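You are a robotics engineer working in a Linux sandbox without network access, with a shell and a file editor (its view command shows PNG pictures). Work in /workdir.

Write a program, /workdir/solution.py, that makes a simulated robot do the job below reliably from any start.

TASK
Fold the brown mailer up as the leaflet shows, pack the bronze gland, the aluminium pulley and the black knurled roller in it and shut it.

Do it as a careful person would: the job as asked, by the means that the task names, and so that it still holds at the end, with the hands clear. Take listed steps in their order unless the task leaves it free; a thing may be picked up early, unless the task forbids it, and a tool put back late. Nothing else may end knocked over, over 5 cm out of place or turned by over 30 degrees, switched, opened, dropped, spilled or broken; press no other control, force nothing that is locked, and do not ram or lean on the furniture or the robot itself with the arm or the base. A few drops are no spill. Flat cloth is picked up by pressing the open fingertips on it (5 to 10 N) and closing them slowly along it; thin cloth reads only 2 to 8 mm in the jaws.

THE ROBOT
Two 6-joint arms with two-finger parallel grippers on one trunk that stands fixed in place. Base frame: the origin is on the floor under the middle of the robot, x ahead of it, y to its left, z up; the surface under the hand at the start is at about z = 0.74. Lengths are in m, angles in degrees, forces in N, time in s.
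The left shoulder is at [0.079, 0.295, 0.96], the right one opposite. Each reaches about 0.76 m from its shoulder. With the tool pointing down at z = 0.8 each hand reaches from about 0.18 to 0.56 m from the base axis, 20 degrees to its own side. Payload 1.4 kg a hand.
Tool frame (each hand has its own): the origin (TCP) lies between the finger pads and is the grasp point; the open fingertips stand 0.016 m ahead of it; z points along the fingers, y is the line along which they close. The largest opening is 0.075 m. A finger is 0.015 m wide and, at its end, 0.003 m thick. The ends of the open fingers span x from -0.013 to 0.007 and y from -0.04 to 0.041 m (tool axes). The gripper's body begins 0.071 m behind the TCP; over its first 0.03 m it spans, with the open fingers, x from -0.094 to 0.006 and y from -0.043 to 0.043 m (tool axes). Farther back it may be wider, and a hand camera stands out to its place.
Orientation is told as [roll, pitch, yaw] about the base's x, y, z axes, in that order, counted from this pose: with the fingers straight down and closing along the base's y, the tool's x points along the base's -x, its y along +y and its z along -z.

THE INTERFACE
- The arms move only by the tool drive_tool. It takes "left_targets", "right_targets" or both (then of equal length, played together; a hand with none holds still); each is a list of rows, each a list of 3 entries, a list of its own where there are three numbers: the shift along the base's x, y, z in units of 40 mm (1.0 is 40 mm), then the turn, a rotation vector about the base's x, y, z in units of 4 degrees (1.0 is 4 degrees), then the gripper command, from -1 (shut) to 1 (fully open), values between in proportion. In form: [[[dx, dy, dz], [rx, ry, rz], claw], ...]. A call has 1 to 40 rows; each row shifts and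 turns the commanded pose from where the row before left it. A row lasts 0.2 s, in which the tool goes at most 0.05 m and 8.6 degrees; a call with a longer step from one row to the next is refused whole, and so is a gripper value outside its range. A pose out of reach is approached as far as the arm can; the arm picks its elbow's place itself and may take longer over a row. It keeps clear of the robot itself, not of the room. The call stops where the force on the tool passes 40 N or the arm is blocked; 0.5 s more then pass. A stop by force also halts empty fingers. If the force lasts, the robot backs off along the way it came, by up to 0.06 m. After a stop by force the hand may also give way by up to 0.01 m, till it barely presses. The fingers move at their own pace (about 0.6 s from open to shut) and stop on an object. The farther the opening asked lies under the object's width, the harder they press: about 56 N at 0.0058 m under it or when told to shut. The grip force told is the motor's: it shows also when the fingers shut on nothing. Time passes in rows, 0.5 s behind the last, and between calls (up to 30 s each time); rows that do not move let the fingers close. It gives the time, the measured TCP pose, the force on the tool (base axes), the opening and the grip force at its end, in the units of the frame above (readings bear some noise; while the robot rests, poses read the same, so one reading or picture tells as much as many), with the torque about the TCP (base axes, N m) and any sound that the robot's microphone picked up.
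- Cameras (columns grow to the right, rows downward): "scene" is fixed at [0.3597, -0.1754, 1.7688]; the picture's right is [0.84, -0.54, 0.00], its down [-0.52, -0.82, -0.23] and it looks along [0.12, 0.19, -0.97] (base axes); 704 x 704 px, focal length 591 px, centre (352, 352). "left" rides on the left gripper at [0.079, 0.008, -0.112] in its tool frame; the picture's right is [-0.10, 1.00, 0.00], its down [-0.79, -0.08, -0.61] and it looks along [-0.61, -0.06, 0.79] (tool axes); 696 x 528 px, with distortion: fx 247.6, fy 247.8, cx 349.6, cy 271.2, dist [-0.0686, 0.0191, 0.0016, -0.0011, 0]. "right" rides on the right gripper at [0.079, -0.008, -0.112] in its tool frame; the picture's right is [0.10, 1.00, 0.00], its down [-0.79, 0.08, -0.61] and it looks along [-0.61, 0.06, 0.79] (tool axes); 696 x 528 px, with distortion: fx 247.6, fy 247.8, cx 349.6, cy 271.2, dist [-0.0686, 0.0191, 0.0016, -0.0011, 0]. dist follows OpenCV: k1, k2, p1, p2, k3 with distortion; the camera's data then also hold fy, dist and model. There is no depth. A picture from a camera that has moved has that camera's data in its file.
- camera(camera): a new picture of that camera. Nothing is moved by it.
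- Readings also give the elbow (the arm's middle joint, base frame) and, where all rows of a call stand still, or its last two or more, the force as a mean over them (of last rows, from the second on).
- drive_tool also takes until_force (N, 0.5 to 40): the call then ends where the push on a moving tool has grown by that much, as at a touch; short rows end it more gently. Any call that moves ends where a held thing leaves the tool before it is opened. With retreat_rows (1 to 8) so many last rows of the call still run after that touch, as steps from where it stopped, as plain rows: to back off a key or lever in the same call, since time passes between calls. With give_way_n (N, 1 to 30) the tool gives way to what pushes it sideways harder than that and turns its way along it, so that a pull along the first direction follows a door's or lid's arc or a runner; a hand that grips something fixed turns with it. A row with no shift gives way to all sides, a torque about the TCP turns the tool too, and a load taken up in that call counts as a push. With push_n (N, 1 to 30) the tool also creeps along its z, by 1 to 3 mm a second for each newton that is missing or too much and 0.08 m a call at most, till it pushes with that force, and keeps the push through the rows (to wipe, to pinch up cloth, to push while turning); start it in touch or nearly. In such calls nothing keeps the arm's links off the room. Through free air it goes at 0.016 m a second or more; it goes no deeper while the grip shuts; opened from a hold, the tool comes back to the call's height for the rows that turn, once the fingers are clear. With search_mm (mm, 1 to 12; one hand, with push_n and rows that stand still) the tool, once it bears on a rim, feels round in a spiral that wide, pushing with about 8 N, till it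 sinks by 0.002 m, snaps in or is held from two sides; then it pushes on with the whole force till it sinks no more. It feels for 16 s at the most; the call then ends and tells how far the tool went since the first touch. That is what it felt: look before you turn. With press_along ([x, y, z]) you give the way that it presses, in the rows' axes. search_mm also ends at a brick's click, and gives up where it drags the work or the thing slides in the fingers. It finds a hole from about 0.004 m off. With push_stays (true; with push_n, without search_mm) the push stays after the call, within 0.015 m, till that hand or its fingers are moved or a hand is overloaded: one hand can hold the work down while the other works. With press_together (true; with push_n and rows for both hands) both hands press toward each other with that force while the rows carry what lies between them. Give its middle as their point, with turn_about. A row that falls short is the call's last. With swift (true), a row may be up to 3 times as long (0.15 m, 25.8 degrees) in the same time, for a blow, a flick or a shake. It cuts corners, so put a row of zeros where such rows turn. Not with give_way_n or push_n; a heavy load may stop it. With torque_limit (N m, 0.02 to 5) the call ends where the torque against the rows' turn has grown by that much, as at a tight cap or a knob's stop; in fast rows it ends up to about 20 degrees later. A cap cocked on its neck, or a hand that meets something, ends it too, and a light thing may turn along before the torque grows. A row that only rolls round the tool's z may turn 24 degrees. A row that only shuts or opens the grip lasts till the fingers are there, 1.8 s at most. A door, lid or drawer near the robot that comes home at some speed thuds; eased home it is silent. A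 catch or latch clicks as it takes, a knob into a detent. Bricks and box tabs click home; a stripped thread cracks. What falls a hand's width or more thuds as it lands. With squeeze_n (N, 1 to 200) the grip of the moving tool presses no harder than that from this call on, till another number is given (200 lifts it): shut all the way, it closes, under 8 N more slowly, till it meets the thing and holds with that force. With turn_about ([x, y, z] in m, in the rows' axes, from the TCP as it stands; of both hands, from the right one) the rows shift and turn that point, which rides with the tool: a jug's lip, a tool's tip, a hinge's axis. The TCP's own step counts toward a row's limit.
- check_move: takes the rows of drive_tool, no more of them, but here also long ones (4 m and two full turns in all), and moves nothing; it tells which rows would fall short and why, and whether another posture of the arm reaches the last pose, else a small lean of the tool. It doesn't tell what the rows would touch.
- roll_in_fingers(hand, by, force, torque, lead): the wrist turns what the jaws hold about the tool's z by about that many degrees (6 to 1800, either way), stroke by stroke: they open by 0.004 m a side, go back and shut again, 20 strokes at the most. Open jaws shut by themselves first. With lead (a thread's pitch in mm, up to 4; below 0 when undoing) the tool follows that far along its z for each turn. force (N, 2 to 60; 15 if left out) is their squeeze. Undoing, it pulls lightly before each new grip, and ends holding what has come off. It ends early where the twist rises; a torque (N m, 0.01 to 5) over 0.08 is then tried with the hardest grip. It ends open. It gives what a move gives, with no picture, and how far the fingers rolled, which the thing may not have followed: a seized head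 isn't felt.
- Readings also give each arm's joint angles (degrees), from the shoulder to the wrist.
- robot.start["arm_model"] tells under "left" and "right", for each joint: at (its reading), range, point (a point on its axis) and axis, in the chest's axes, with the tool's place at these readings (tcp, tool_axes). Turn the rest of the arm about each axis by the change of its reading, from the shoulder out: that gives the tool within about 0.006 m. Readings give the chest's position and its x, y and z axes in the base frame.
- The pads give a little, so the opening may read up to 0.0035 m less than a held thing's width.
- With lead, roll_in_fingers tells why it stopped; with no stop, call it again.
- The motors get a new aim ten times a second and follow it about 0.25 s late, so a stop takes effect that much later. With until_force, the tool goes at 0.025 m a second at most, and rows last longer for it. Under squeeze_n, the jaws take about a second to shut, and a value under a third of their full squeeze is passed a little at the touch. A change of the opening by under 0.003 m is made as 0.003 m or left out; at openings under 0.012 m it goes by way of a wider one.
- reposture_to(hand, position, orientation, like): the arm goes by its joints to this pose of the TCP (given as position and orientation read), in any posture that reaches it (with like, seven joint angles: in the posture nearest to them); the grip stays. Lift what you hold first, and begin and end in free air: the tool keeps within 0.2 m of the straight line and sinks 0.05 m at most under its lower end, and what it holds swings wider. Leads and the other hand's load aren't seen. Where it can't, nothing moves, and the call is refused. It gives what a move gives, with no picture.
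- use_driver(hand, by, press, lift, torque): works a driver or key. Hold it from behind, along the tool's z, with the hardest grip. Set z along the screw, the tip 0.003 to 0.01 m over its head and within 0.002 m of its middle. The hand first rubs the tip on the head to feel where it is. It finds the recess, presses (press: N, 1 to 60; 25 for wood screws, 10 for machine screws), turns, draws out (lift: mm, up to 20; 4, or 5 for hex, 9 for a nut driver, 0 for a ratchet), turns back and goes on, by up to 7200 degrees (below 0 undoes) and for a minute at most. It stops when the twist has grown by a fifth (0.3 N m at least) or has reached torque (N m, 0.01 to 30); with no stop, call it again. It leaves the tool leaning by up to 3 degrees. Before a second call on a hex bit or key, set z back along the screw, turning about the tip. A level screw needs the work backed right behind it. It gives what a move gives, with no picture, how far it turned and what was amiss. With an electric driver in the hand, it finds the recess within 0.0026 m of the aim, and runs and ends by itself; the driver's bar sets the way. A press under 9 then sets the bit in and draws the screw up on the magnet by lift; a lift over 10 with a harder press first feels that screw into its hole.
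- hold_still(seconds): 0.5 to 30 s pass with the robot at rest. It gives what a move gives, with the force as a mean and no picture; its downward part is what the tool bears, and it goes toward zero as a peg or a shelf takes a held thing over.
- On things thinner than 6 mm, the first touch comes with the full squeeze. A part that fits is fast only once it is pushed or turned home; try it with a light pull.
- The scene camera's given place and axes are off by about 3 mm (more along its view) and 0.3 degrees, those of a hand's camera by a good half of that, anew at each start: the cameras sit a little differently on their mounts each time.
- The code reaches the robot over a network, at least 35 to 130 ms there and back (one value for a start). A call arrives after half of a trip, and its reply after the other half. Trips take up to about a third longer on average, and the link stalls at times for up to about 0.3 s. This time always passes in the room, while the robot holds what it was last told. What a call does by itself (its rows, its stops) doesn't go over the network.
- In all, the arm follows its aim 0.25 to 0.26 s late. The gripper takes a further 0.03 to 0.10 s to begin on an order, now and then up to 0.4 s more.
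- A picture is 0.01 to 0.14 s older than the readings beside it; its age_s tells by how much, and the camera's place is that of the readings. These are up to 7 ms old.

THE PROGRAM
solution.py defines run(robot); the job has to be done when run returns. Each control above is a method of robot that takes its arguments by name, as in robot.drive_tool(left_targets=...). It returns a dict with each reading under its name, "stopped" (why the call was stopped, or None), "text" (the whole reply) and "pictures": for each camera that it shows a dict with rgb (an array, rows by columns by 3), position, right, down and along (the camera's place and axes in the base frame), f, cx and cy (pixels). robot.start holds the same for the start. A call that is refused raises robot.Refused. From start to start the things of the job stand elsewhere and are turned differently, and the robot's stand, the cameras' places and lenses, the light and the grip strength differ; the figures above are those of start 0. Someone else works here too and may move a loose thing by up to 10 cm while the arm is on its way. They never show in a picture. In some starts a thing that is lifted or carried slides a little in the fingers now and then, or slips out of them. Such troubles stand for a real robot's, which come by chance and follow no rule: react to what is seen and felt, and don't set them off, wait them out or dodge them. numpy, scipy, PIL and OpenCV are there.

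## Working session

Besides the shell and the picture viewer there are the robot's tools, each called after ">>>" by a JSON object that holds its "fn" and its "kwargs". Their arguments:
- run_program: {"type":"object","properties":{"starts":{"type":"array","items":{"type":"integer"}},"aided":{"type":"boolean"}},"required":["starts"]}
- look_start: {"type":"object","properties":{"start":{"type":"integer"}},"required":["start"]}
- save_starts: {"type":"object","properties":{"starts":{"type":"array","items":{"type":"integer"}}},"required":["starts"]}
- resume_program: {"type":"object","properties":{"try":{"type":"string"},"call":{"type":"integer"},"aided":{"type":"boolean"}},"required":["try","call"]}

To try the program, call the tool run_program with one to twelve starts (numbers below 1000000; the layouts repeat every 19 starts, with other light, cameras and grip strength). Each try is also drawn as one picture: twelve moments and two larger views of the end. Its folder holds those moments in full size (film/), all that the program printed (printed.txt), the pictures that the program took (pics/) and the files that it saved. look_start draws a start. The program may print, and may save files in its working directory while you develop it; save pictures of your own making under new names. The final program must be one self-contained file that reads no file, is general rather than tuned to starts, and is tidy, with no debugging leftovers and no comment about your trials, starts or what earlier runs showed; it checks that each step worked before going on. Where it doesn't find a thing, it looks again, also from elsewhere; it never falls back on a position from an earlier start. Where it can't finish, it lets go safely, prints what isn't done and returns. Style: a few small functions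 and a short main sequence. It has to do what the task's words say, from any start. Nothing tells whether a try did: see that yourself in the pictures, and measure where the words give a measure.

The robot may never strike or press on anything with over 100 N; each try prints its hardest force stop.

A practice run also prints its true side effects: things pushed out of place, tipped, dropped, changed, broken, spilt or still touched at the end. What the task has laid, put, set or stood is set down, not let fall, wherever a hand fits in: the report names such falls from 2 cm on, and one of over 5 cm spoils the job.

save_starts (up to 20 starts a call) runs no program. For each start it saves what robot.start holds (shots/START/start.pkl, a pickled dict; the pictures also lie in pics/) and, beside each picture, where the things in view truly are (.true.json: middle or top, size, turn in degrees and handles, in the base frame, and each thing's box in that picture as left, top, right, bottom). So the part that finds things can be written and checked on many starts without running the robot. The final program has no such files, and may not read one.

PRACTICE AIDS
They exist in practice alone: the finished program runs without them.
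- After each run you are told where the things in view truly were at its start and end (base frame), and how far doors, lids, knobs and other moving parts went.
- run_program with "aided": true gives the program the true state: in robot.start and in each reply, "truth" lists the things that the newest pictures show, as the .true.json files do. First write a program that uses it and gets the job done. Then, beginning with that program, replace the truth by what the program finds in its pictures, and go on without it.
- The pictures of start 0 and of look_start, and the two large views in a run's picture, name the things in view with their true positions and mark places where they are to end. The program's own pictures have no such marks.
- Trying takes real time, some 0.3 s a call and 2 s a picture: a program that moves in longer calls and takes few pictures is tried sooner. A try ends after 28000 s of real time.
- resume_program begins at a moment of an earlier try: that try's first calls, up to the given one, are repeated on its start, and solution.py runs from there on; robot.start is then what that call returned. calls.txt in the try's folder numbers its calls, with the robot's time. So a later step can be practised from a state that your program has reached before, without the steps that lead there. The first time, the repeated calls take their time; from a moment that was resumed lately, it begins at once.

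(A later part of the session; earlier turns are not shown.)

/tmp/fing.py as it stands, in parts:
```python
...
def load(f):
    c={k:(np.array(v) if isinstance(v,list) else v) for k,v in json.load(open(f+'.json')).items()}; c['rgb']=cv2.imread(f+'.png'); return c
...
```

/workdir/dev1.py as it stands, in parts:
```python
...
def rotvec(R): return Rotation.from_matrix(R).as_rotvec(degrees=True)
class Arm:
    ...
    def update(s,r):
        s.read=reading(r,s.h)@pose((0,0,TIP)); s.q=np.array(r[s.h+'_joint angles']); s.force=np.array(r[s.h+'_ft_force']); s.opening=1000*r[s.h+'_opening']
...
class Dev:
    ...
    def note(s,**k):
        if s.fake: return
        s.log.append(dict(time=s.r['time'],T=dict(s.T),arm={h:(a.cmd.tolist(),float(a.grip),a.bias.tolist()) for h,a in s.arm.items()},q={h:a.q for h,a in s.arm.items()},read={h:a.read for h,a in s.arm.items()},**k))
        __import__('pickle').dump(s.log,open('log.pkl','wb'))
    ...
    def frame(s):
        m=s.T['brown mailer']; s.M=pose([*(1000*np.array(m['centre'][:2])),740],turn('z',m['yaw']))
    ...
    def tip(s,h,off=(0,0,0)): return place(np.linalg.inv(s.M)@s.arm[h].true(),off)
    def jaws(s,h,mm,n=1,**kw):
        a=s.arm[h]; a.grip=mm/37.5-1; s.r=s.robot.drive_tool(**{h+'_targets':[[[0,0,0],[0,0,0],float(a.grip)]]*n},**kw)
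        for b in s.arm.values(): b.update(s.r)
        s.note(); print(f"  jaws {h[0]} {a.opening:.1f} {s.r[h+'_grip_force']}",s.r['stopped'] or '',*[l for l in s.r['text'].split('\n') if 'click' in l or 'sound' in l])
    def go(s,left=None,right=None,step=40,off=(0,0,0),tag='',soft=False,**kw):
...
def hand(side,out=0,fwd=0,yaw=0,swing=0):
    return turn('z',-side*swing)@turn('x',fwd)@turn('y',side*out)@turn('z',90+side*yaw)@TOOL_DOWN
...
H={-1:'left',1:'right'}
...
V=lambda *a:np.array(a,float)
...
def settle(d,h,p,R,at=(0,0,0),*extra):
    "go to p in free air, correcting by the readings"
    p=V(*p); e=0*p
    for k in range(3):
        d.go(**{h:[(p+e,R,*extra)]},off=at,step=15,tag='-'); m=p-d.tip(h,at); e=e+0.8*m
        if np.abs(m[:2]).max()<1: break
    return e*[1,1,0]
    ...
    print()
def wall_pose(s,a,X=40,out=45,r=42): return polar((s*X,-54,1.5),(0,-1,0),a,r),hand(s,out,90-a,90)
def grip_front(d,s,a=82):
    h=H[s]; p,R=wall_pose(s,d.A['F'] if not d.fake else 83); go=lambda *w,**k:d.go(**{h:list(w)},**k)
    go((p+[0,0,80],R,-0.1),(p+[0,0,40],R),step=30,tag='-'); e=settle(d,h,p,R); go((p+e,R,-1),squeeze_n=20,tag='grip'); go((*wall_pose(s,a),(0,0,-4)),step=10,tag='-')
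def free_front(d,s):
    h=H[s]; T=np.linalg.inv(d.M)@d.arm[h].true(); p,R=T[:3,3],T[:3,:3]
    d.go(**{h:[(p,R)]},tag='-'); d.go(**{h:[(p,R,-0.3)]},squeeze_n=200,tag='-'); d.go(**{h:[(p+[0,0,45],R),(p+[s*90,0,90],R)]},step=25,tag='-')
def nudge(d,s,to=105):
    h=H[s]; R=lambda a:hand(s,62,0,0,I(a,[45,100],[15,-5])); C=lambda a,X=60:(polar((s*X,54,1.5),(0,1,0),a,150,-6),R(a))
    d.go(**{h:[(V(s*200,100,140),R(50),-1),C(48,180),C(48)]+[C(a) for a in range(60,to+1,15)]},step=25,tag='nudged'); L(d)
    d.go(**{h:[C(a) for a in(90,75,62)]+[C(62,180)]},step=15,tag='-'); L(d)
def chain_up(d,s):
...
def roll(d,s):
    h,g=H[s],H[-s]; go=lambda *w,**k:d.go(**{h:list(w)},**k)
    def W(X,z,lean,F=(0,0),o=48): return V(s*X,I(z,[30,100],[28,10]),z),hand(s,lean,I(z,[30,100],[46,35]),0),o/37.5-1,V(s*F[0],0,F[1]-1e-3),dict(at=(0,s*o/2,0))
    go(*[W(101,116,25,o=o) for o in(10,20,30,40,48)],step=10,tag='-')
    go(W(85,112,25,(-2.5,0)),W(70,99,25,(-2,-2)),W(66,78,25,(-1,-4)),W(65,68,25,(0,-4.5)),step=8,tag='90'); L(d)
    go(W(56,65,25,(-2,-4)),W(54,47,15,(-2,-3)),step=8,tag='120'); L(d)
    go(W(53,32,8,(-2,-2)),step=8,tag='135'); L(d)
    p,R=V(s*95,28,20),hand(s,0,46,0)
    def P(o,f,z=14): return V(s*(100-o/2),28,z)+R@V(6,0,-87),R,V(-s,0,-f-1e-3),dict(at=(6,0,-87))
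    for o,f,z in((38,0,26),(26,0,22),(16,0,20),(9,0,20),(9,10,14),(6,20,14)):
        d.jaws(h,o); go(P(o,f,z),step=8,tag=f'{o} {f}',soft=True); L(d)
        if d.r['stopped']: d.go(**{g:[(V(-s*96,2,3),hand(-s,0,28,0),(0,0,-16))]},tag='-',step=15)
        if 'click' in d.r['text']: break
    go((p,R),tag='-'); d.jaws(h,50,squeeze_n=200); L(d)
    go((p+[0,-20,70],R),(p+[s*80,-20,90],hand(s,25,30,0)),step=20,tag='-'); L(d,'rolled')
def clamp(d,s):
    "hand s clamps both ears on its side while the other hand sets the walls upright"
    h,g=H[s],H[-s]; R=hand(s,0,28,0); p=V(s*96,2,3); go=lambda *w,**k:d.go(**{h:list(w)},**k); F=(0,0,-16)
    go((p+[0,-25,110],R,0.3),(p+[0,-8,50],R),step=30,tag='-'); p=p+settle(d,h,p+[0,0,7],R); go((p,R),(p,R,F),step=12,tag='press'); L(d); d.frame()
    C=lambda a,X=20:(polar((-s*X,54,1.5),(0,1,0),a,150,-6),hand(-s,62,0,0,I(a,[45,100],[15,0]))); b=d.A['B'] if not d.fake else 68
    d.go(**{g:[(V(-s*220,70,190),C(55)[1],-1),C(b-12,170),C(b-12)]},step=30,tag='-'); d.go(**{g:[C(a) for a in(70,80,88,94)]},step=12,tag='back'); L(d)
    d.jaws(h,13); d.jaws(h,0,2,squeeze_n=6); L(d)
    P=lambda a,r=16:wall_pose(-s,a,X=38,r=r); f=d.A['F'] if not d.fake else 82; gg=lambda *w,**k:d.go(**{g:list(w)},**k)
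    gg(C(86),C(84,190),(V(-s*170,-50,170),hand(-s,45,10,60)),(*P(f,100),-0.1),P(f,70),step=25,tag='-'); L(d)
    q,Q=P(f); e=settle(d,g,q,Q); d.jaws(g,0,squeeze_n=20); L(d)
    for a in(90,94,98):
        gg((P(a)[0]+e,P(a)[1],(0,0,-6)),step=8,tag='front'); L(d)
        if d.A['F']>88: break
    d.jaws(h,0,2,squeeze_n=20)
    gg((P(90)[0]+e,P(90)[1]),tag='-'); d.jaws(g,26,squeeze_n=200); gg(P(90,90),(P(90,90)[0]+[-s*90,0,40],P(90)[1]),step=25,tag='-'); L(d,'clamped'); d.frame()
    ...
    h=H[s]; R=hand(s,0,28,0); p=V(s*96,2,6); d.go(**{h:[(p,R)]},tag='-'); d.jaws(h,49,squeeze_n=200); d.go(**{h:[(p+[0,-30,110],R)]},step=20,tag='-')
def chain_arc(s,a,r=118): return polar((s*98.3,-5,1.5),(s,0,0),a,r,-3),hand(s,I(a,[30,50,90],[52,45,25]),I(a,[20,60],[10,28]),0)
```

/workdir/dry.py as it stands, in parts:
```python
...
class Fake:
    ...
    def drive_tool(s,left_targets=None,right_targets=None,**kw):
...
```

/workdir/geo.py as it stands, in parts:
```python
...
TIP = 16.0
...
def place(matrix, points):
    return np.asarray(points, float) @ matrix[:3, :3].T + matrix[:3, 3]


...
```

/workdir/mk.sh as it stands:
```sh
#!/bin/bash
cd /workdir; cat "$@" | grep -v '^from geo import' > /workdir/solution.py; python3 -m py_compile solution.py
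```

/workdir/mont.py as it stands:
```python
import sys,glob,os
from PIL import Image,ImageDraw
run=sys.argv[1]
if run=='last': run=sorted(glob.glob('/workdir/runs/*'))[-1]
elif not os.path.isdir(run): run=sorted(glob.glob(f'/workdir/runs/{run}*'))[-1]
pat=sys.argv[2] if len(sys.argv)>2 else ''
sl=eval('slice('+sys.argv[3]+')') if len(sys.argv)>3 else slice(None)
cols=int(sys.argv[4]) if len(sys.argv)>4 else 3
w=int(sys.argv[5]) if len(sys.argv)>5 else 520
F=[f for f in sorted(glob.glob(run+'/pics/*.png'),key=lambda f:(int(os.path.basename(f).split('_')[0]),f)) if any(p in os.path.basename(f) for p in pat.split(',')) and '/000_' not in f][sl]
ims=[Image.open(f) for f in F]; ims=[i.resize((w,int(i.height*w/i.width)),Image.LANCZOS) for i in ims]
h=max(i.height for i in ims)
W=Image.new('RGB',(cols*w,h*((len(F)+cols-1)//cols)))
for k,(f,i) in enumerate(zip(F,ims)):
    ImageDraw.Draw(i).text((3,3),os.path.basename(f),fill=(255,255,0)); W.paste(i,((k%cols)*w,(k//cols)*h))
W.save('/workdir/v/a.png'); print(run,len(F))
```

>>> {"fn": "resume_program", "kwargs": {"try": "052_start10", "call": 253, "aided": true}}

```text
start 10: the program ran to its end; ended at 408 s after 103 calls; force stops 0; side effects: none; picture: runs/056_start10/film.png
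truly, at the start (base frame, m): brown mailer middle [0.371, 0.037, 0.741], turned -101.0 degrees; bronze gland middle [0.336, 0.265, 0.748], turned -47.0 degrees; brown mailer inside top [0.375, 0.036, 0.743], turned -101.0 degrees; aluminium pulley middle [0.535, 0.243, 0.748], turned -148.0 degrees; black knurled roller middle [0.556, -0.235, 0.748], turned 101.0 degrees; brown mailer right outer wall middle [0.346, -0.092, 0.741], turned to -0.0 degrees (shut 90.0, open 0.0); brown mailer left front ear middle [0.31, 0.17, 0.741], turned to -0.0 degrees (shut 90.0, open 0.0); brown mailer right wall top middle [0.339, -0.128, 0.741], turned to 0.0 degrees (shut 90.0, open 0.0); brown mailer left outer wall middle [0.397, 0.166, 0.741], turned to -0.0 degrees (shut 90.0, open 0.0); brown mailer left wall top middle [0.404, 0.201, 0.741], turned to 0.0 degrees (shut 90.0, open 0.0); brown mailer right front ear middle [0.265, -0.064, 0.741], turned to -0.0 degrees (shut 90.0, open 0.0); brown mailer right inner wall middle [0.333, -0.163, 0.741], turned to 0.0 degrees (shut 90.0, open 0.0); brown mailer left inner wall middle [0.41, 0.236, 0.741], turned to 0.0 degrees (shut 90.0, open 0.0); brown mailer right back ear middle [0.433, -0.096, 0.741], turned to 0.0 degrees (shut 90.0, open 0.0); brown mailer left back ear middle [0.478, 0.137, 0.741], turned to 0.0 degrees (shut 90.0, open 0.0); brown mailer front wall middle [0.286, 0.053, 0.741], turned to 0.0 degrees (shut 90.0, open 0.0)
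truly, at the end (base frame, m): brown mailer middle [0.438, 0.008, 0.741], turned -90.0 degrees; bronze gland middle [0.351, 0.442, 0.748], turned -15.0 degrees; brown mailer inside top [0.442, 0.008, 0.743], turned -90.0 degrees; aluminium pulley middle [0.453, 0.438, 0.748], turned -122.0 degrees; black knurled roller middle [0.386, -0.437, 0.748], turned 72.0 degrees; brown mailer right front ear middle [0.397, -0.102, 0.775], turned to 51.5 degrees (shut 90.0, open 0.0); brown mailer left front ear middle [0.403, 0.11, 0.776], turned to 72.4 degrees (shut 90.0, open 0.0); brown mailer right wall top middle [0.436, -0.158, 0.758], turned to -0.8 degrees (shut 90.0, open 0.0); brown mailer left lid wing middle [0.526, 0.119, 0.855], turned to 0.4 degrees (shut 90.0, open 0.0); brown mailer right inner wall middle [0.436, -0.193, 0.766], turned to -0.5 degrees (shut 90.0, open 0.0); brown mailer right outer wall middle [0.437, -0.123, 0.75], turned to 13.9 degrees (shut 90.0, open 0.0); brown mailer right back ear middle [0.48, -0.1, 0.778], turned to 58.7 degrees (shut 90.0, open 0.0); brown mailer left back ear middle [0.48, 0.11, 0.778], turned to 72.3 degrees (shut 90.0, open 0.0); brown mailer right lid wing middle [0.524, -0.104, 0.855], turned to 1.4 degrees (shut 90.0, open 0.0); brown mailer front wall middle [0.379, 0.008, 0.774], turned to 82.0 degrees (shut 90.0, open 0.0); brown mailer left outer wall middle [0.439, 0.139, 0.742], turned to 0.1 degrees (shut 90.0, open 0.0)
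truly, parts that move: brown mailer right outer wall turns from 90 (shut) to 0 (open) degrees: -0 at the start, -0 to 31.8 on the way, 13.9 at the end; brown mailer left front ear turns from 90 (shut) to 0 (open) degrees: -0 at the start, -0 to 89.9 on the way, 72.4 at the end; brown mailer right wall top turns from 90 (shut) to 0 (open) degrees: 0 at the start, -0.8 to 1.2 on the way, -0.8 at the end; brown mailer left outer wall turns from 90 (shut) to 0 (open) degrees: -0 at the start, -0 to 0.6 on the way, 0.1 at the end; brown mailer left wall top turns from 90 (shut) to 0 (open) degrees: 0 at the start, 0 to 1.1 on the way, 0.9 at the end; brown mailer right front ear turns from 90 (shut) to 0 (open) degrees: -0 at the start, -0 to 74 on the way, 51.5 at the end; brown mailer right inner wall turns from 90 (shut) to 0 (open) degrees: 0 at the start, -0.5 to 1.3 on the way, -0.5 at the end; brown mailer left inner wall turns from 90 (shut) to 0 (open) degrees: 0 at the start, 0 to 0.3 on the way, 0.3 at the end
 
  LOOK [ 2. -3.] -95.0 tilt 0 B=88 F=83 lbe=83 lfe=83 Lid=5 rlw=2
  LOOK [ 2. -3.] -95.0 tilt 0 B=81 F=83 lbe=82 lfe=83 rbe=75 rfe=74 row=27
  jaws r 2.7 21.3 
  LOOK [ 2. -2.] -94.0 tilt 0 B=81 F=83 lbe=83 lfe=83 rbe=75 rfe=60 row=18
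front r [ 39.5 -56.5  16.2] F[-3.3 -1.3  1.5] o3
  LOOK [ 2. -1.] -94.0 tilt 0 B=81 F=89 lbe=83 lfe=83 rbe=75 rfe=58 row=8
  jaws l 2.7 16.1 stopped in row 2 (left hand): the held thing left the tool; the commanded pose is now the measured one
  jaws r 25.4 0.1 
  GAP right [-16.6 -27.7 -24.8] [-0.5 -4.2 -4.2]
  LOOK [2. 2.] -93.0 tilt 0 B=79 F=88 lbe=88 lfe=88 rbe=75 rfe=58 rlw=1
== clamped 365.2
up r [ 86.2   7.4 136.2] F[ 1.4 -0.8 -0.9] o25
  LOOK [0. 0.] -93.0 tilt 0 B=79 F=88 lbe=88 lfe=88 Lid=1 rbe=75 rfe=59 rlw=1
== up 372.6
90 r [78.8 27.4 71.3] F[ 1.8 -3.1  6.8] o48
  LOOK [-1.  4.] -91.0 tilt 0 F=88 lbe=90 lfe=89 rbe=76 rfe=59 rlw=1 row=8
120 r [53.6 31.6 56. ] F[ 0.5 -0.8  0.1] o48
  LOOK [-2.  5.] -90.0 tilt 0 B=79 F=88 lbe=91 lfe=90 Lid=1 rbe=75 rfe=59 rlw=1 row=8
135 r [54.2 35.2 43.3] F[0.5 0.3 1.3] o48
  LOOK [-2.  5.] -90.0 tilt 0 B=79 F=88 lbe=91 lfe=90 Lid=1 rbe=75 rfe=59 rlw=1 row=8
  jaws r 38.1 0.1 
38 0 r [59.2 42.4 46.3] F[ 0.  -0.5  0.5] o38
  LOOK [-2.  5.] -90.0 tilt 0 B=79 F=88 lbe=91 lfe=90 Lid=1 rbe=75 rfe=59 rlw=1 row=8
  jaws r 25.9 0.0 
26 0 r [61.2 42.2 44.2] F[0.1 0.5 0.6] o26
  LOOK [-2.  5.] -90.0 tilt 0 B=79 F=88 lbe=91 lfe=90 Lid=1 rbe=75 rfe=59 rlw=1 row=8
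  jaws r 16.0 0.0 
16 0 r [67.6 41.3 40.9] F[-0.9 -1.2  0.4] o16
  LOOK [-2.  5.] -90.0 tilt 0 B=79 F=88 lbe=91 lfe=90 rbe=75 rfe=59 rlw=1 row=8
  jaws r 8.0 0.0 
9 0 r [72.1 40.9 38.2] F[ 0.1  0.6 -0.6] o8
  LOOK [-2.  5.] -90.0 tilt 0 B=79 F=88 lbe=91 lfe=90 rbe=75 rfe=59 rlw=1 row=8
  jaws r 8.0 0.0 
9 10 r [80.4 29.3 22.2] F[-1.2  0.6  2.7] o8
  LOOK [-2.  5.] -90.0 tilt 0 B=79 F=88 lbe=90 lfe=90 rbe=75 rfe=55 rlw=1 row=7
  jaws r 5.4 0.0 
6 20 r [85.5 23.1 14.6] F[-4.2  2.7 10.7] o5
  LOOK [-1.  4.] -91.0 tilt 0 B=79 F=88 lbe=90 lfe=89 rbe=75 rfe=27 row=4
  GAP right [-13.2 -22.1 -20.5] [-3.7 -7.4 -7.4]
  jaws r 50.6 0.1 
  LOOK [-1.  3.] -91.0 tilt 0 B=79 F=88 lbe=89 lfe=89 rbe=59 rfe=30 rlw=1 row=4
  GAP right [-15.1 -25.  -24.4] [ -6.9 -10.6 -10.6]
  LOOK [-1.  3.] -91.0 tilt 0 B=79 F=88 lbe=90 lfe=89 rbe=59 rfe=30 rlw=1
== rolled 403.1
  GAP left [-52.   24.  -32.3] [-0.6 -0.4 -1.2]
  jaws l 48.6 0.1 
  GAP left [-55.6  26.3 -34.7] [-3.8  2.8 -4.4]
  LOOK [22. 56.] -90.0 tilt 0 F=82 lbe=72 lfe=72 rbe=59 rfe=52 rlw=1 row=14
```

```bash
cd /workdir; head -16 runs/056*/printed.txt | cut -c1-220; grep -n -i "left the tool" runs/056*/calls.txt | head; sed -n 1,3p runs/056*/calls.txt | cut -c1-200; tail -90 runs/056*/calls.txt | head -30 | cut -c1-200
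```

```text
  LOOK [0. 0.] -93.0 tilt 0 F=84 lbe=72 lfe=72 llw=1 lwt=1 rbe=75 rfe=74 riw=1 row=32 rwt=1
press l [-96.3  -0.4   4.6] F[ 0.7 -1.4 20.8] o49
  LOOK [0. 0.] -93.0 tilt 0 B=64 F=84 lbe=72 lfe=72 llw=1 lwt=1 riw=1 row=32 rwt=1
  GAP right [-1.6  5.5 -3.5] [ 1.1 -3.  -2.1]
back r [ 19.7  61.2 148.3] F[-0.6  2.9 -0.9] o0
  LOOK [0. 0.] -93.0 tilt 0 B=88 F=84 lbe=72 lfe=72 lwt=1 Lid=6 rbe=74 rlw=2
  jaws l 13.4 4.0 
  jaws l 13.3 4.2 
  LOOK [ 2. -3.] -95.0 tilt 0 B=88 F=83 lbe=83 lfe=83 Lid=5 rlw=2
  LOOK [ 2. -3.] -95.0 tilt 0 B=81 F=83 lbe=82 lfe=83 rbe=75 rfe=74 row=27
  jaws r 2.7 21.3 
  LOOK [ 2. -2.] -94.0 tilt 0 B=81 F=83 lbe=83 lfe=83 rbe=75 rfe=60 row=18
front r [ 39.5 -56.5  16.2] F[-3.3 -1.3  1.5] o3
  LOOK [ 2. -1.] -94.0 tilt 0 B=81 F=89 lbe=83 lfe=83 rbe=75 rfe=58 row=8
  jaws l 2.7 16.1 stopped in row 2 (left hand): the held thing left the tool; the commanded pose is now the measured one
  jaws r 25.4 0.1 
1 1.8 s drive_tool
2 1.9 s camera
3 3.6 s drive_tool
267 336.5 s camera
268 337.7 s drive_tool
269 343.5 s drive_tool
270 343.6 s camera
271 343.8 s camera
272 343.9 s camera
273 350.1 s drive_tool
274 350.2 s camera
275 350.4 s camera
276 350.5 s camera
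277 351.9 s drive_tool
278 352.8 s drive_tool
279 353.6 s drive_tool
280 357.0 s drive_tool
281 357.1 s camera
282 357.2 s camera
283 357.3 s camera
284 359.0 s drive_tool
285 359.1 s camera
286 359.2 s camera
287 359.3 s camera
288 360.8 s drive_tool
289 361.7 s drive_tool
290 362.8 s drive_tool
291 365.2 s drive_tool
292 365.3 s camera
293 365.4 s camera
294 365.5 s camera
295 372.6 s drive_tool
296 372.7 s camera
```

```bash
cd /workdir; python3 - <<'E'
import pickle,numpy as np
from scipy.spatial.transform import Rotation as Ro
np.set_printoptions(precision=1,suppress=True,linewidth=200)
L=pickle.load(open('runs/056_start10/log.pkl','rb'))
for e in L:
    if 358<e['time']<374 or e['time']>398:
        o=[]
        for h in('left','right'):
            c=np.array(e['arm'][h][0]); r=e['read'][h]; o+= [(c-r)[:3,3],Ro.from_matrix(c[:3,:3]@r[:3,:3].T).as_rotvec(degrees=True)]
        print(round(e['time'],1),*o)
E
```

```text
359.0 [-58.8  28.8 -38.8] [ 5.4 12.4 -0.4] [-14.8 -26.2 -25.7] [-5.5  4.1 -1.4]
360.8 [-62.7  29.3 -41.4] [ 5.4 13.3 -0.7] [-16.8 -27.  -26.8] [-5.5  4.5 -1.3]
361.7 [-63.   28.7 -41.5] [ 5.3 13.3 -0.7] [-2.4 -5.  -5. ] [-0.5  1.1  0. ]
362.8 [-63.   28.7 -41.5] [ 5.3 13.3 -0.7] [-11.7 -19.3 -17.4] [-4.   3.5 -0.9]
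365.2 [-63.2  29.  -41.5] [ 5.4 13.3 -0.9] [-16.6 -27.7 -24.8] [-5.4  4.1 -1.3]
372.6 [-63.2  28.9 -41.6] [ 5.4 13.3 -0.9] [-15.3 -23.2 -26.4] [2.3 6.4 0.5]
399.1 [-63.1  29.7 -41.6] [ 5.6 13.2 -0.8] [-13.2 -22.1 -20.5] [ 4.3  4.7 -0.8]
400.3 [-63.1  29.8 -41.6] [ 5.6 13.2 -0.8] [-13.8 -23.5 -21.4] [ 4.2  4.8 -0.9]
403.1 [-63.   29.9 -41.6] [ 5.6 13.2 -0.8] [-15.1 -25.  -24.4] [2.3 6.5 0.7]
404.5 [-52.   24.  -32.3] [ 4.5 10.9 -0.6] [-15.1 -24.7 -24.2] [2.4 6.5 0.7]
405.7 [-55.7  26.7 -35.4] [ 4.9 11.4 -0.6] [-15.1 -24.7 -24.1] [2.4 6.5 0.7]
407.6 [-55.6  26.3 -34.7] [ 4.9 11.7 -0.6] [-15.  -24.7 -24.1] [2.4 6.4 0.7]
```

```bash
cd /workdir; python3 - <<'E'
s=open('dev1.py').read()
a=s.index("def clamp"); b=s.index("def chain_arc")
s=s[:a]+'''def clamp_pose(s,z=7,y=13): return V(s*95.5,y,z),hand(s,0,40,0)
def clamp(d,s):
    "hand s pinches both ears on its side and wipes them down to the floor"
    h=H[s]; go=lambda *w,**k:d.go(**{h:list(w)},**k); p,R=clamp_pose(s,24,20)
    go((p+[0,-45,100],R,0.3),(p+[0,-14,35],R),step=30,tag='-'); e=settle(d,h,p,R); L(d)
    d.jaws(h,0,squeeze_n=9); L(d); p=clamp_pose(s)[0]+e
    for f in(8,16): go((p,R,(0,-1,-f)),step=8,tag='wipe',soft=True); L(d)
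def unclamp(d,s):
    h=H[s]; p,R=clamp_pose(s,10); d.go(**{h:[(p,R)]},tag='-'); d.jaws(h,49,squeeze_n=200); d.go(**{h:[(p+[0,-45,110],R)]},step=20,tag='-')
'''+s[b:]
s=s.replace("""        for b in s.arm.values(): b.update(s.r)
        s.note(); print(f"  jaws""","""        old={k:(b.cmd,b.read) for k,b in s.arm.items()}
        for b in s.arm.values(): b.update(s.r)
        if s.r['stopped']: s.restore(old)
        s.note(); print(f"  jaws""")
s=s.replace("    def jaws(s","""    def restore(s,old):
        D={h:(place(C,(0,0,-TIP))-place(R,(0,0,-TIP)),rotvec(C[:3,:3]@R[:3,:3].T)) for h,(C,R) in old.items()}; n=int(max(max(np.linalg.norm(p)/20,np.linalg.norm(r)/6) for p,r in D.values()))+1
        r=s.robot.drive_tool(**{h+'_targets':[[list(p/n/40),list(w/n/4),float(s.arm[h].grip)]]*n for h,(p,w) in D.items()}); print('  RESTORED',s.r['stopped'][:70],r['stopped'])
        for h,b in s.arm.items(): b.update(r); b.cmd=old[h][0]
    def jaws(s""")
s=s.replace("def wall_pose(s,a,X=40,out=45,r=42)","def wall_pose(s,a,X=40,out=35,r=42)")
s=s.replace("go((p+e,R,-1),squeeze_n=20,tag='grip'); go((*wall_pose(s,a)","d.jaws(h,0,squeeze_n=20); go((*wall_pose(s,a)")
s=s.replace("d.go(**{h:[(p,R,-0.3)]},squeeze_n=200,tag='-'); d.go(**{h:[(p+[0,0,45],R)","d.jaws(h,26,squeeze_n=200); d.go(**{h:[(p+[0,0,45],R)")
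s=s.replace("[(V(-s*96,2,3),hand(-s,0,28,0),(0,0,-16))]","[(*clamp_pose(-s),(0,0,-16))]")
s=s.replace("[C(a) for a in(90,75,62)]+[C(62,180)]},step=15,tag='-'); L(d)","[C(a) for a in(90,80,70)]+[C(70,180)]},step=15,tag='-'); L(d)")
s=s.replace("def nudge(d,s,to=105):","def nudge(d,s,to=98):").replace("[C(a) for a in range(60,to+1,15)]","[C(a) for a in(60,75,90,to)]")
open('dev1.py','w').write(s)
E
cat > e.py <<'E'
def run(robot):
    d=Dev(robot,10); s=1; h='right'; C=lambda *a:chain_arc(1,*a)
    if d.fake: d.T['brown mailer'].update(centre=[.377,.033,.741],yaw=-94); d.frame(); d.go(left=[(V(-130,-60,130),hand(-1,45,0,90))],right=[(V(280,0,110),C(30)[1])])
    L(d); d.frame(); d.go(left=[(V(-220,0,150),hand(-1,45,0,40))],right=[(V(250,-20,170),C(30)[1]),(V(120,-60,170),hand(1,35,0,90))],tag='-')
    grip_front(d,1,91); L(d); nudge(d,-1); d.frame(); clamp(d,-1); free_front(d,1); L(d,'clamped'); d.frame()
    d.go(right=[(V(260,-20,170),C(30)[1],-1),C(10,170)]+[C(a) for a in(15,45,60,75,90)],step=18,tag='up'); L(d,'up')
    roll(d,1); unclamp(d,-1); L(d)
E
./mk.sh geo.py fit0.py cal.py dev1.py state.py e.py; python3 dry.py 10
```

```text
dry ok 39 calls 70 scall 13 e.py:[5, -4, -7]  l keepout=2@6/6 cam
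```

```bash
cd /workdir; sed -i 's/go((p+\[0,-45,100\],R,0.3),(p+\[0,-14,35\],R)/go((p+[0,-25,95],R,0.3),(p+[0,-10,35],R)/; s/\[(p+\[0,-45,110\],R)\]/[(p+[0,-25,100],R)]/' dev1.py; ./mk.sh geo.py fit0.py cal.py dev1.py state.py e.py; python3 dry.py 10
```

```text
dry ok 39 calls 69 scall 13 e.py:[5, -4, -7]  l keepout=2@6/6 cam
```

>>> {"fn": "resume_program", "kwargs": {"try": "052_start10", "call": 253, "aided": true}}

```text
start 10: the program ran to its end; ended at 412 s after 110 calls; force stops 0; side effects: none; picture: runs/057_start10/film.png
truly, at the start (base frame, m): brown mailer middle [0.371, 0.037, 0.741], turned -101.0 degrees; bronze gland middle [0.336, 0.265, 0.748], turned -47.0 degrees; brown mailer inside top [0.375, 0.036, 0.743], turned -101.0 degrees; aluminium pulley middle [0.535, 0.243, 0.748], turned -148.0 degrees; black knurled roller middle [0.556, -0.235, 0.748], turned 101.0 degrees; brown mailer right outer wall middle [0.346, -0.092, 0.741], turned to -0.0 degrees (shut 90.0, open 0.0); brown mailer left front ear middle [0.31, 0.17, 0.741], turned to -0.0 degrees (shut 90.0, open 0.0); brown mailer right wall top middle [0.339, -0.128, 0.741], turned to 0.0 degrees (shut 90.0, open 0.0); brown mailer left outer wall middle [0.397, 0.166, 0.741], turned to -0.0 degrees (shut 90.0, open 0.0); brown mailer left wall top middle [0.404, 0.201, 0.741], turned to 0.0 degrees (shut 90.0, open 0.0); brown mailer right front ear middle [0.265, -0.064, 0.741], turned to -0.0 degrees (shut 90.0, open 0.0); brown mailer right inner wall middle [0.333, -0.163, 0.741], turned to 0.0 degrees (shut 90.0, open 0.0); brown mailer left inner wall middle [0.41, 0.236, 0.741], turned to 0.0 degrees (shut 90.0, open 0.0); brown mailer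 right back ear middle [0.433, -0.096, 0.741], turned to 0.0 degrees (shut 90.0, open 0.0); brown mailer left back ear middle [0.478, 0.137, 0.741], turned to 0.0 degrees (shut 90.0, open 0.0); brown mailer front wall middle [0.286, 0.053, 0.741], turned to 0.0 degrees (shut 90.0, open 0.0)
truly, at the end (base frame, m): brown mailer middle [0.387, 0.036, 0.741], turned -89.0 degrees; bronze gland middle [0.351, 0.442, 0.748], turned -15.0 degrees; brown mailer inside top [0.391, 0.036, 0.743], turned -89.0 degrees; aluminium pulley middle [0.453, 0.438, 0.748], turned -122.0 degrees; black knurled roller middle [0.386, -0.437, 0.748], turned 72.0 degrees; brown mailer left front ear middle [0.349, 0.139, 0.776], turned to 70.2 degrees (shut 90.0, open 0.0); brown mailer right inner wall middle [0.39, -0.165, 0.761], turned to 1.0 degrees (shut 90.0, open 0.0); brown mailer left back ear middle [0.423, 0.139, 0.777], turned to 72.3 degrees (shut 90.0, open 0.0); brown mailer left lid wing middle [0.462, 0.149, 0.858], turned to 1.3 degrees (shut 90.0, open 0.0); brown mailer right wall top middle [0.389, -0.13, 0.754], turned to 0.9 degrees (shut 90.0, open 0.0); brown mailer right front ear middle [0.352, -0.067, 0.776], turned to 69.6 degrees (shut 90.0, open 0.0); brown mailer right lid wing middle [0.459, -0.073, 0.859], turned to 18.0 degrees (shut 90.0, open 0.0); brown mailer left outer wall middle [0.385, 0.168, 0.742], turned to 0.6 degrees (shut 90.0, open 0.0); brown mailer right outer wall middle [0.389, -0.095, 0.747], turned to 10.3 degrees (shut 90.0, open 0.0); brown mailer right back ear middle [0.428, -0.071, 0.776], turned to 58.2 degrees (shut 90.0, open 0.0); brown mailer front wall middle [0.328, 0.035, 0.774], turned to 81.4 degrees (shut 90.0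, open 0.0)
truly, parts that move: brown mailer right outer wall turns from 90 (shut) to 0 (open) degrees: -0 at the start, -0 to 31.8 on the way, 10.3 at the end; brown mailer left front ear turns from 90 (shut) to 0 (open) degrees: -0 at the start, -0 to 89.4 on the way, 70.2 at the end; brown mailer right wall top turns from 90 (shut) to 0 (open) degrees: 0 at the start, 0 to 1.2 on the way, 0.9 at the end; brown mailer left outer wall turns from 90 (shut) to 0 (open) degrees: -0 at the start, -0 to 2 on the way, 0.6 at the end; brown mailer left wall top turns from 90 (shut) to 0 (open) degrees: 0 at the start, 0 to 1.1 on the way, 1 at the end; brown mailer right front ear turns from 90 (shut) to 0 (open) degrees: -0 at the start, -0 to 85.3 on the way, 69.6 at the end; brown mailer right inner wall turns from 90 (shut) to 0 (open) degrees: 0 at the start, 0 to 1.3 on the way, 1 at the end; brown mailer left inner wall turns from 90 (shut) to 0 (open) degrees: 0 at the start, 0 to 0.1 on the way, 0.1 at the end
1.2  11.5] F[-1.9 -1.5 13.2] o3
  LOOK [0. 0.] -93.0 tilt 0 B=93 F=90 lbe=90 lfe=89 llw=1 lwt=1 Lid=1 rbe=74 rfe=72
wipe l [-97.2   9.9   9.5] F[-1.6 -1.1 18.9] o3
  LOOK [0. 0.] -93.0 tilt 0 B=93 F=90 lbe=90 lfe=89 llw=1 lwt=1 Lid=1 rbe=74 rfe=72
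  jaws r 25.6 0.1 
  LOOK [0. 0.] -93.0 tilt 0 B=93 F=86 lbe=90 lfe=89 llw=1 lwt=1 Lid=1 rbe=74 rfe=72
== clamped 363.6
up r [103.5  -5.7 117.5] F[ 0.6 -0.4 -0.2] o0
  LOOK [0. 0.] -93.0 tilt 0 B=93 F=86 lbe=90 lfe=89 llw=1 lwt=1 rbe=74 rfe=72
== up 371.6
90 r [108.3   3.7  35.8] F[ 0.4 -0.1  0.5] o48
  LOOK [0. 0.] -93.0 tilt 0 lbe=90 lfe=89 llw=1 lwt=1 rbe=74 rfe=72 riw=1 rwt=1
120 r [100.3  22.8  29.6] F[ 7.4 -1.1  2.6] o48
  LOOK [0. 0.] -93.0 tilt 1 B=93 lbe=90 lfe=89 lwt=1 rbe=74 rfe=72 riw=1 rwt=1
135 r [104.6  33.6  23.7] F[ 7.9 -0.3  3.7] o48
  LOOK [-1.  2.] -92.0 tilt 0 B=93 lbe=90 lfe=89 llw=1 lwt=1 rbe=74 rfe=72 riw=1 rlw=7 rwt=1
  jaws r 38.7 3.8 
38 0 r [109.6  36.6  27.4] F[ 7.  -0.2  3. ] o37
  LOOK [-3.  5.] -90.0 tilt 2 B=93 lbe=90 lfe=89 llw=1 low=2 lwt=1 rfe=72 riw=1 rlw=18 rwt=1
  RESTORED stopped in row 1 (right hand): the held thing left the tool; the comma None
  jaws r 25.4 0.9 stopped in row 1 (right hand): the held thing left the tool; the commanded pose is now the measured one
26 0 r [107.2  36.   24.7] F[5.3 0.3 3.5] o25
  LOOK [-9. 10.] -88.0 tilt 1 B=92 lbe=89 lfe=88 llw=1 low=1 lwt=1 rbe=57 rfe=73 riw=1 rlw=32
  jaws r 14.7 2.9 
16 0 r [106.7  36.3  23.6] F[ 3.7 -0.4  2.6] o15
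  LOOK [-10.  12.] -87.0 tilt 1 B=92 lbe=89 lfe=88 lwt=1 rbe=57 rfe=70 riw=1 rlw=38
  RESTORED stopped in row 1 (right hand): the held thing left the tool; the comma None
  jaws r 8.6 0.8 stopped in row 1 (right hand): the held thing left the tool; the commanded pose is now the measured one
9 0 r [91.8 32.3 19.7] F[-0.   0.5  2.4] o9
  LOOK [-7. 11.] -88.0 tilt 0 lbe=88 lfe=86 lwt=1 rbe=56 rfe=83 riw=1 rlw=18 row=3
  jaws r 8.6 0.2 
9 10 r [90.9 30.7 17.2] F[ 1.3 -2.  16.7] o9
  LOOK [-7. 11.] -88.0 tilt 0 lbe=88 lfe=86 lwt=1 rbe=56 rfe=83 riw=1 rlw=18 row=3
  jaws r 6.9 0.3 
6 20 r [90.9 28.3 14.9] F[ 1.8 -0.5 23. ] o7
  LOOK [-7. 11.] -88.0 tilt 0 lbe=88 lfe=86 lwt=1 rbe=56 rfe=85 riw=1 rlw=18 row=3
  jaws r 49.8 0.0 
  LOOK [-7. 11.] -88.0 tilt 0 lbe=88 lfe=86 lwt=1 rbe=51 rfe=70 riw=1 rlw=18 row=2
  LOOK [-7. 11.] -88.0 tilt 0 B=92 F=81 lbe=88 lfe=86 llw=1 lwt=1 rfe=70 riw=1 rlw=18
== rolled 407.1
  jaws l 49.4 0.0 
  LOOK [-1.  8.] -89.0 tilt 0 F=81 lbe=72 lfe=70 llw=1 rbe=58 rfe=70 riw=1 rlw=18 row=10
```

```bash
cd /workdir; head -20 runs/057*/printed.txt | cut -c1-220; python3 mont.py last scene "0,12" 4 390
```

```text
  LOOK [0. 0.] -93.0 tilt 0 F=84 lbe=72 lfe=72 llw=1 lwt=1 rbe=75 rfe=74 riw=1 row=32 rwt=1
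  jaws r 2.6 21.5 
  LOOK [ 0. -2.] -93.0 tilt 0 B=65 F=90 lfe=72 llw=1 lwt=1 rbe=75 rfe=72 riw=1 row=10 rwt=1
nudged l [-60.8  45.2 148.6] F[0.7 2.2 0.4] o0
  LOOK [ 0. -2.] -93.0 tilt 1 B=92 F=92 lbe=72 lfe=72 llw=1 Lid=4 rbe=75 rfe=72 row=4 rwt=1
  LOOK [ 0. -2.] -93.0 tilt 0 B=79 F=90 lbe=72 lfe=72 llw=1 Lid=1 rbe=75 rfe=72 riw=1 row=8 rwt=1
  LOOK [0. 0.] -93.0 tilt 0 B=79 F=90 lbe=72 lfe=72 llw=1 lwt=1 rbe=75 rfe=72 row=8 rwt=1
  jaws l 2.6 18.1 
  LOOK [0. 0.] -93.0 tilt 0 B=78 F=90 lbe=90 lfe=89 llw=1 lwt=1 rbe=75 rfe=72 row=8 rwt=1
wipe l [-94.8  11.2  11.5] F[-1.9 -1.5 13.2] o3
  LOOK [0. 0.] -93.0 tilt 0 B=93 F=90 lbe=90 lfe=89 llw=1 lwt=1 Lid=1 rbe=74 rfe=72
wipe l [-97.2   9.9   9.5] F[-1.6 -1.1 18.9] o3
  LOOK [0. 0.] -93.0 tilt 0 B=93 F=90 lbe=90 lfe=89 llw=1 lwt=1 Lid=1 rbe=74 rfe=72
  jaws r 25.6 0.1 
  LOOK [0. 0.] -93.0 tilt 0 B=93 F=86 lbe=90 lfe=89 llw=1 lwt=1 Lid=1 rbe=74 rfe=72
== clamped 363.6
up r [103.5  -5.7 117.5] F[ 0.6 -0.4 -0.2] o0
  LOOK [0. 0.] -93.0 tilt 0 B=93 F=86 lbe=90 lfe=89 llw=1 lwt=1 rbe=74 rfe=72
== up 371.6
90 r [108.3   3.7  35.8] F[ 0.4 -0.1  0.5] o48
/workdir/runs/057_start10 12
```

View /workdir/v/a.png

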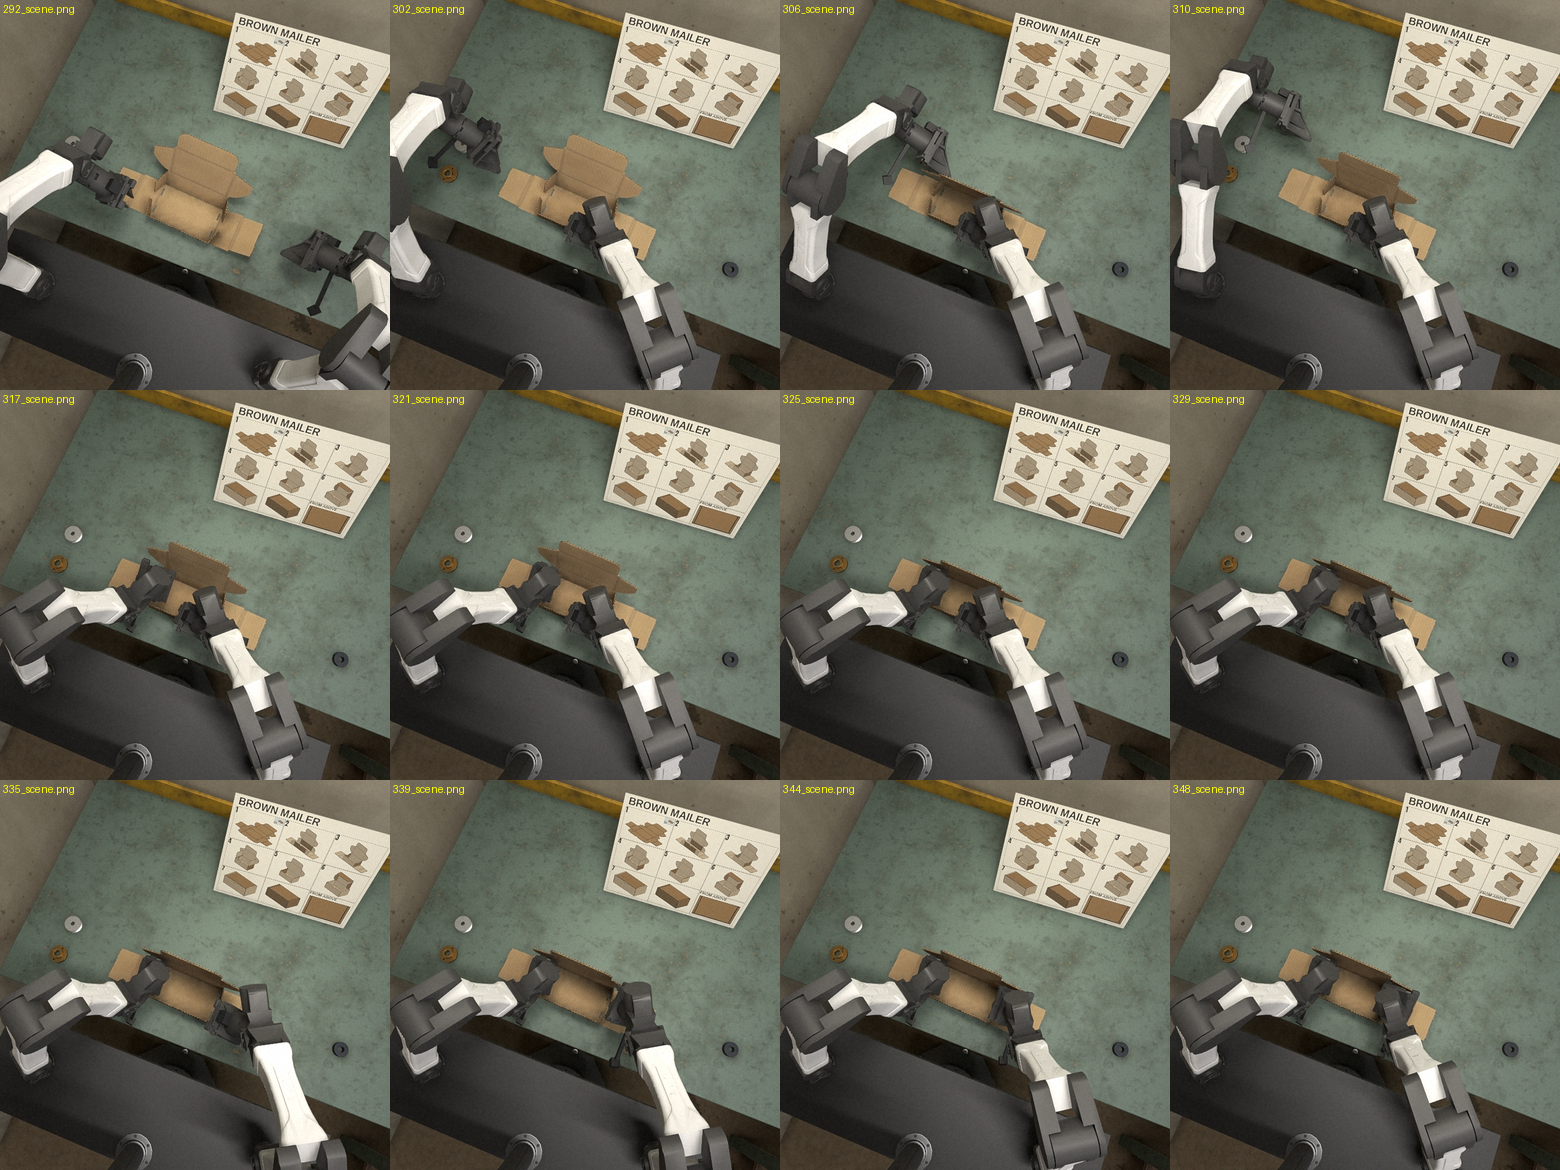

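```bash
cd /workdir
grep -n "==\|^at" runs/047*/printed.txt; grep -n "" runs/047*/printed.txt | sed -n 18,60p | cut -c1-170
```

```text
16:== front 113.0
20:== carried 122.4
21:at [365.  33. -91.]
34:== back1 154.9
40:== back2 196.8
53:== ears 229.2
66:== ears 260.7
18:carried r [ 68.4 -64.1  40. ] F[-1.3 -0.3  0.7] o3
19:  LOOK [  2. -85.] -91.0 tilt 0 F=83
20:== carried 122.4
21:at [365.  33. -91.]
22:[109.8  48.7   7.7] 69.4
23:  SEEN extra [-0.7 -1.5 -2.2] [-0.2 -0.4  0.4] 167 179
24:rolled 69.0 r [107.2  38.3  -1.8] F[-2.2  5.1 24.2] o65
25:  LOOK [ 0. -1.] -91.0 tilt 0 B=22 rbe=8
26:under l [-63.6 236.2  28.4] F[ 0.1  0.3 -0.5] o0
27:  LOOK [ 0. -1.] -91.0 tilt 0 B=21 F=83 rbe=8
28:  LOOK [ 2. -4.] -92.0 tilt 1 B=9 F=83 Lid=2 rbe=1
29:hold r [ 57.8 -12.8   5.5] F[ 2.  -0.5 20.2] o0
30:  LOOK [ 2. -3.] -93.0 tilt 0 B=11 F=83 Lid=3 rbe=1
31: l [-68.3  69.6 179.1] F[-0.6  4.6  0.3] o0
32:  LOOK [-0.  1.] -93.0 tilt 0 B=82 F=83 Lid=10 rbe=1
33:  LOOK [-0.  1.] -93.0 tilt 0 B=34 F=83 rbe=1
34:== back1 154.9
35:hold r [189.8  -2.   -0.5] F[ 1.8  0.4 20.8] o0
36: l [-50.7   1.5  55.8] F[-0.9  2.   3.4] o0
37:  LOOK [ 0. -1.] -93.0 tilt 0 B=137 F=83 lbe=-3 Lid=3 rbe=-3
38:  LOOK [ 0. -1.] -93.0 tilt 0 B=79 lbe=-1 Lid=1 rbe=-1
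39:  LOOK [ 0. -0.] -93.0 tilt 0 B=79 lbe=-1 Lid=1 rbe=-1
40:== back2 196.8
41:hold r [48.9  1.8  4.6] F[ 0.7 -0.3 19.1] o0
42: l [-109.1   29.1   38.7] F[-1.1  0.8 -0.9] o0
43:  LOOK [ 0. -0.] -93.0 tilt 0 B=82 F=83 lbe=69 llw=2 rbe=-1
44: l [-63.8  36.9  39.4] F[-1.3  0.3 -0.5] o0
45:  LOOK [ 0. -0.] -93.0 tilt 0 B=64 F=83 lbe=139 llw=2 rbe=-1
46:  LOOK [ 0. -0.] -93.0 tilt 0 B=64 F=83 lbe=72 llw=2 rbe=-1
47: l [-118.6  -45.9   30.7] F[-1.6 -3.6 -0.1] o0
48:  LOOK [-0.  1.] -93.0 tilt 0 B=64 F=103 lbe=72 lfe=15 low=-1 lwt=1 rbe=-1
49: l [-74.3 -51.   28.1] F[-2.1  0.1  2. ] o0
50:  LOOK [-0.  1.] -93.0 tilt 1 B=64 F=108 lbe=72 lfe=14 low=-3 lwt=2 rbe=-1
51:  LOOK [-2.  9.] -98.0 tilt 0 B=64 F=83 lbe=72 lfe=3 lwt=1 rbe=-1
52:  LOOK [-2.  9.] -98.0 tilt 0 F=83 lbe=72 lfe=3 lwt=1 rbe=-1
53:== ears 229.2
54:hold l [-49.2   2.6   4.2] F[-1.7 -2.3 21.7] o0
55: r [110.3  40.8  39.7] F[ 2.9  2.4 -0.3] o0
56:  LOOK [-2.  9.] -98.0 tilt 0 B=83 F=83 lbe=72 lfe=3 lwt=1 rbe=59
57: r [65.4 44.3 37.6] F[ 0.4 -1.1  0.9] o0
58:  LOOK [-2.  9.] -98.0 tilt 0 B=63 F=83 lbe=72 lfe=3 lwt=1 rbe=146
59:  LOOK [-2.  9.] -98.0 tilt 0 B=63 F=83 lbe=72 lfe=3 lwt=1 rbe=75
60: r [128.3 -44.6  25.2] F[ 6.  -3.8  1.5] o0
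```

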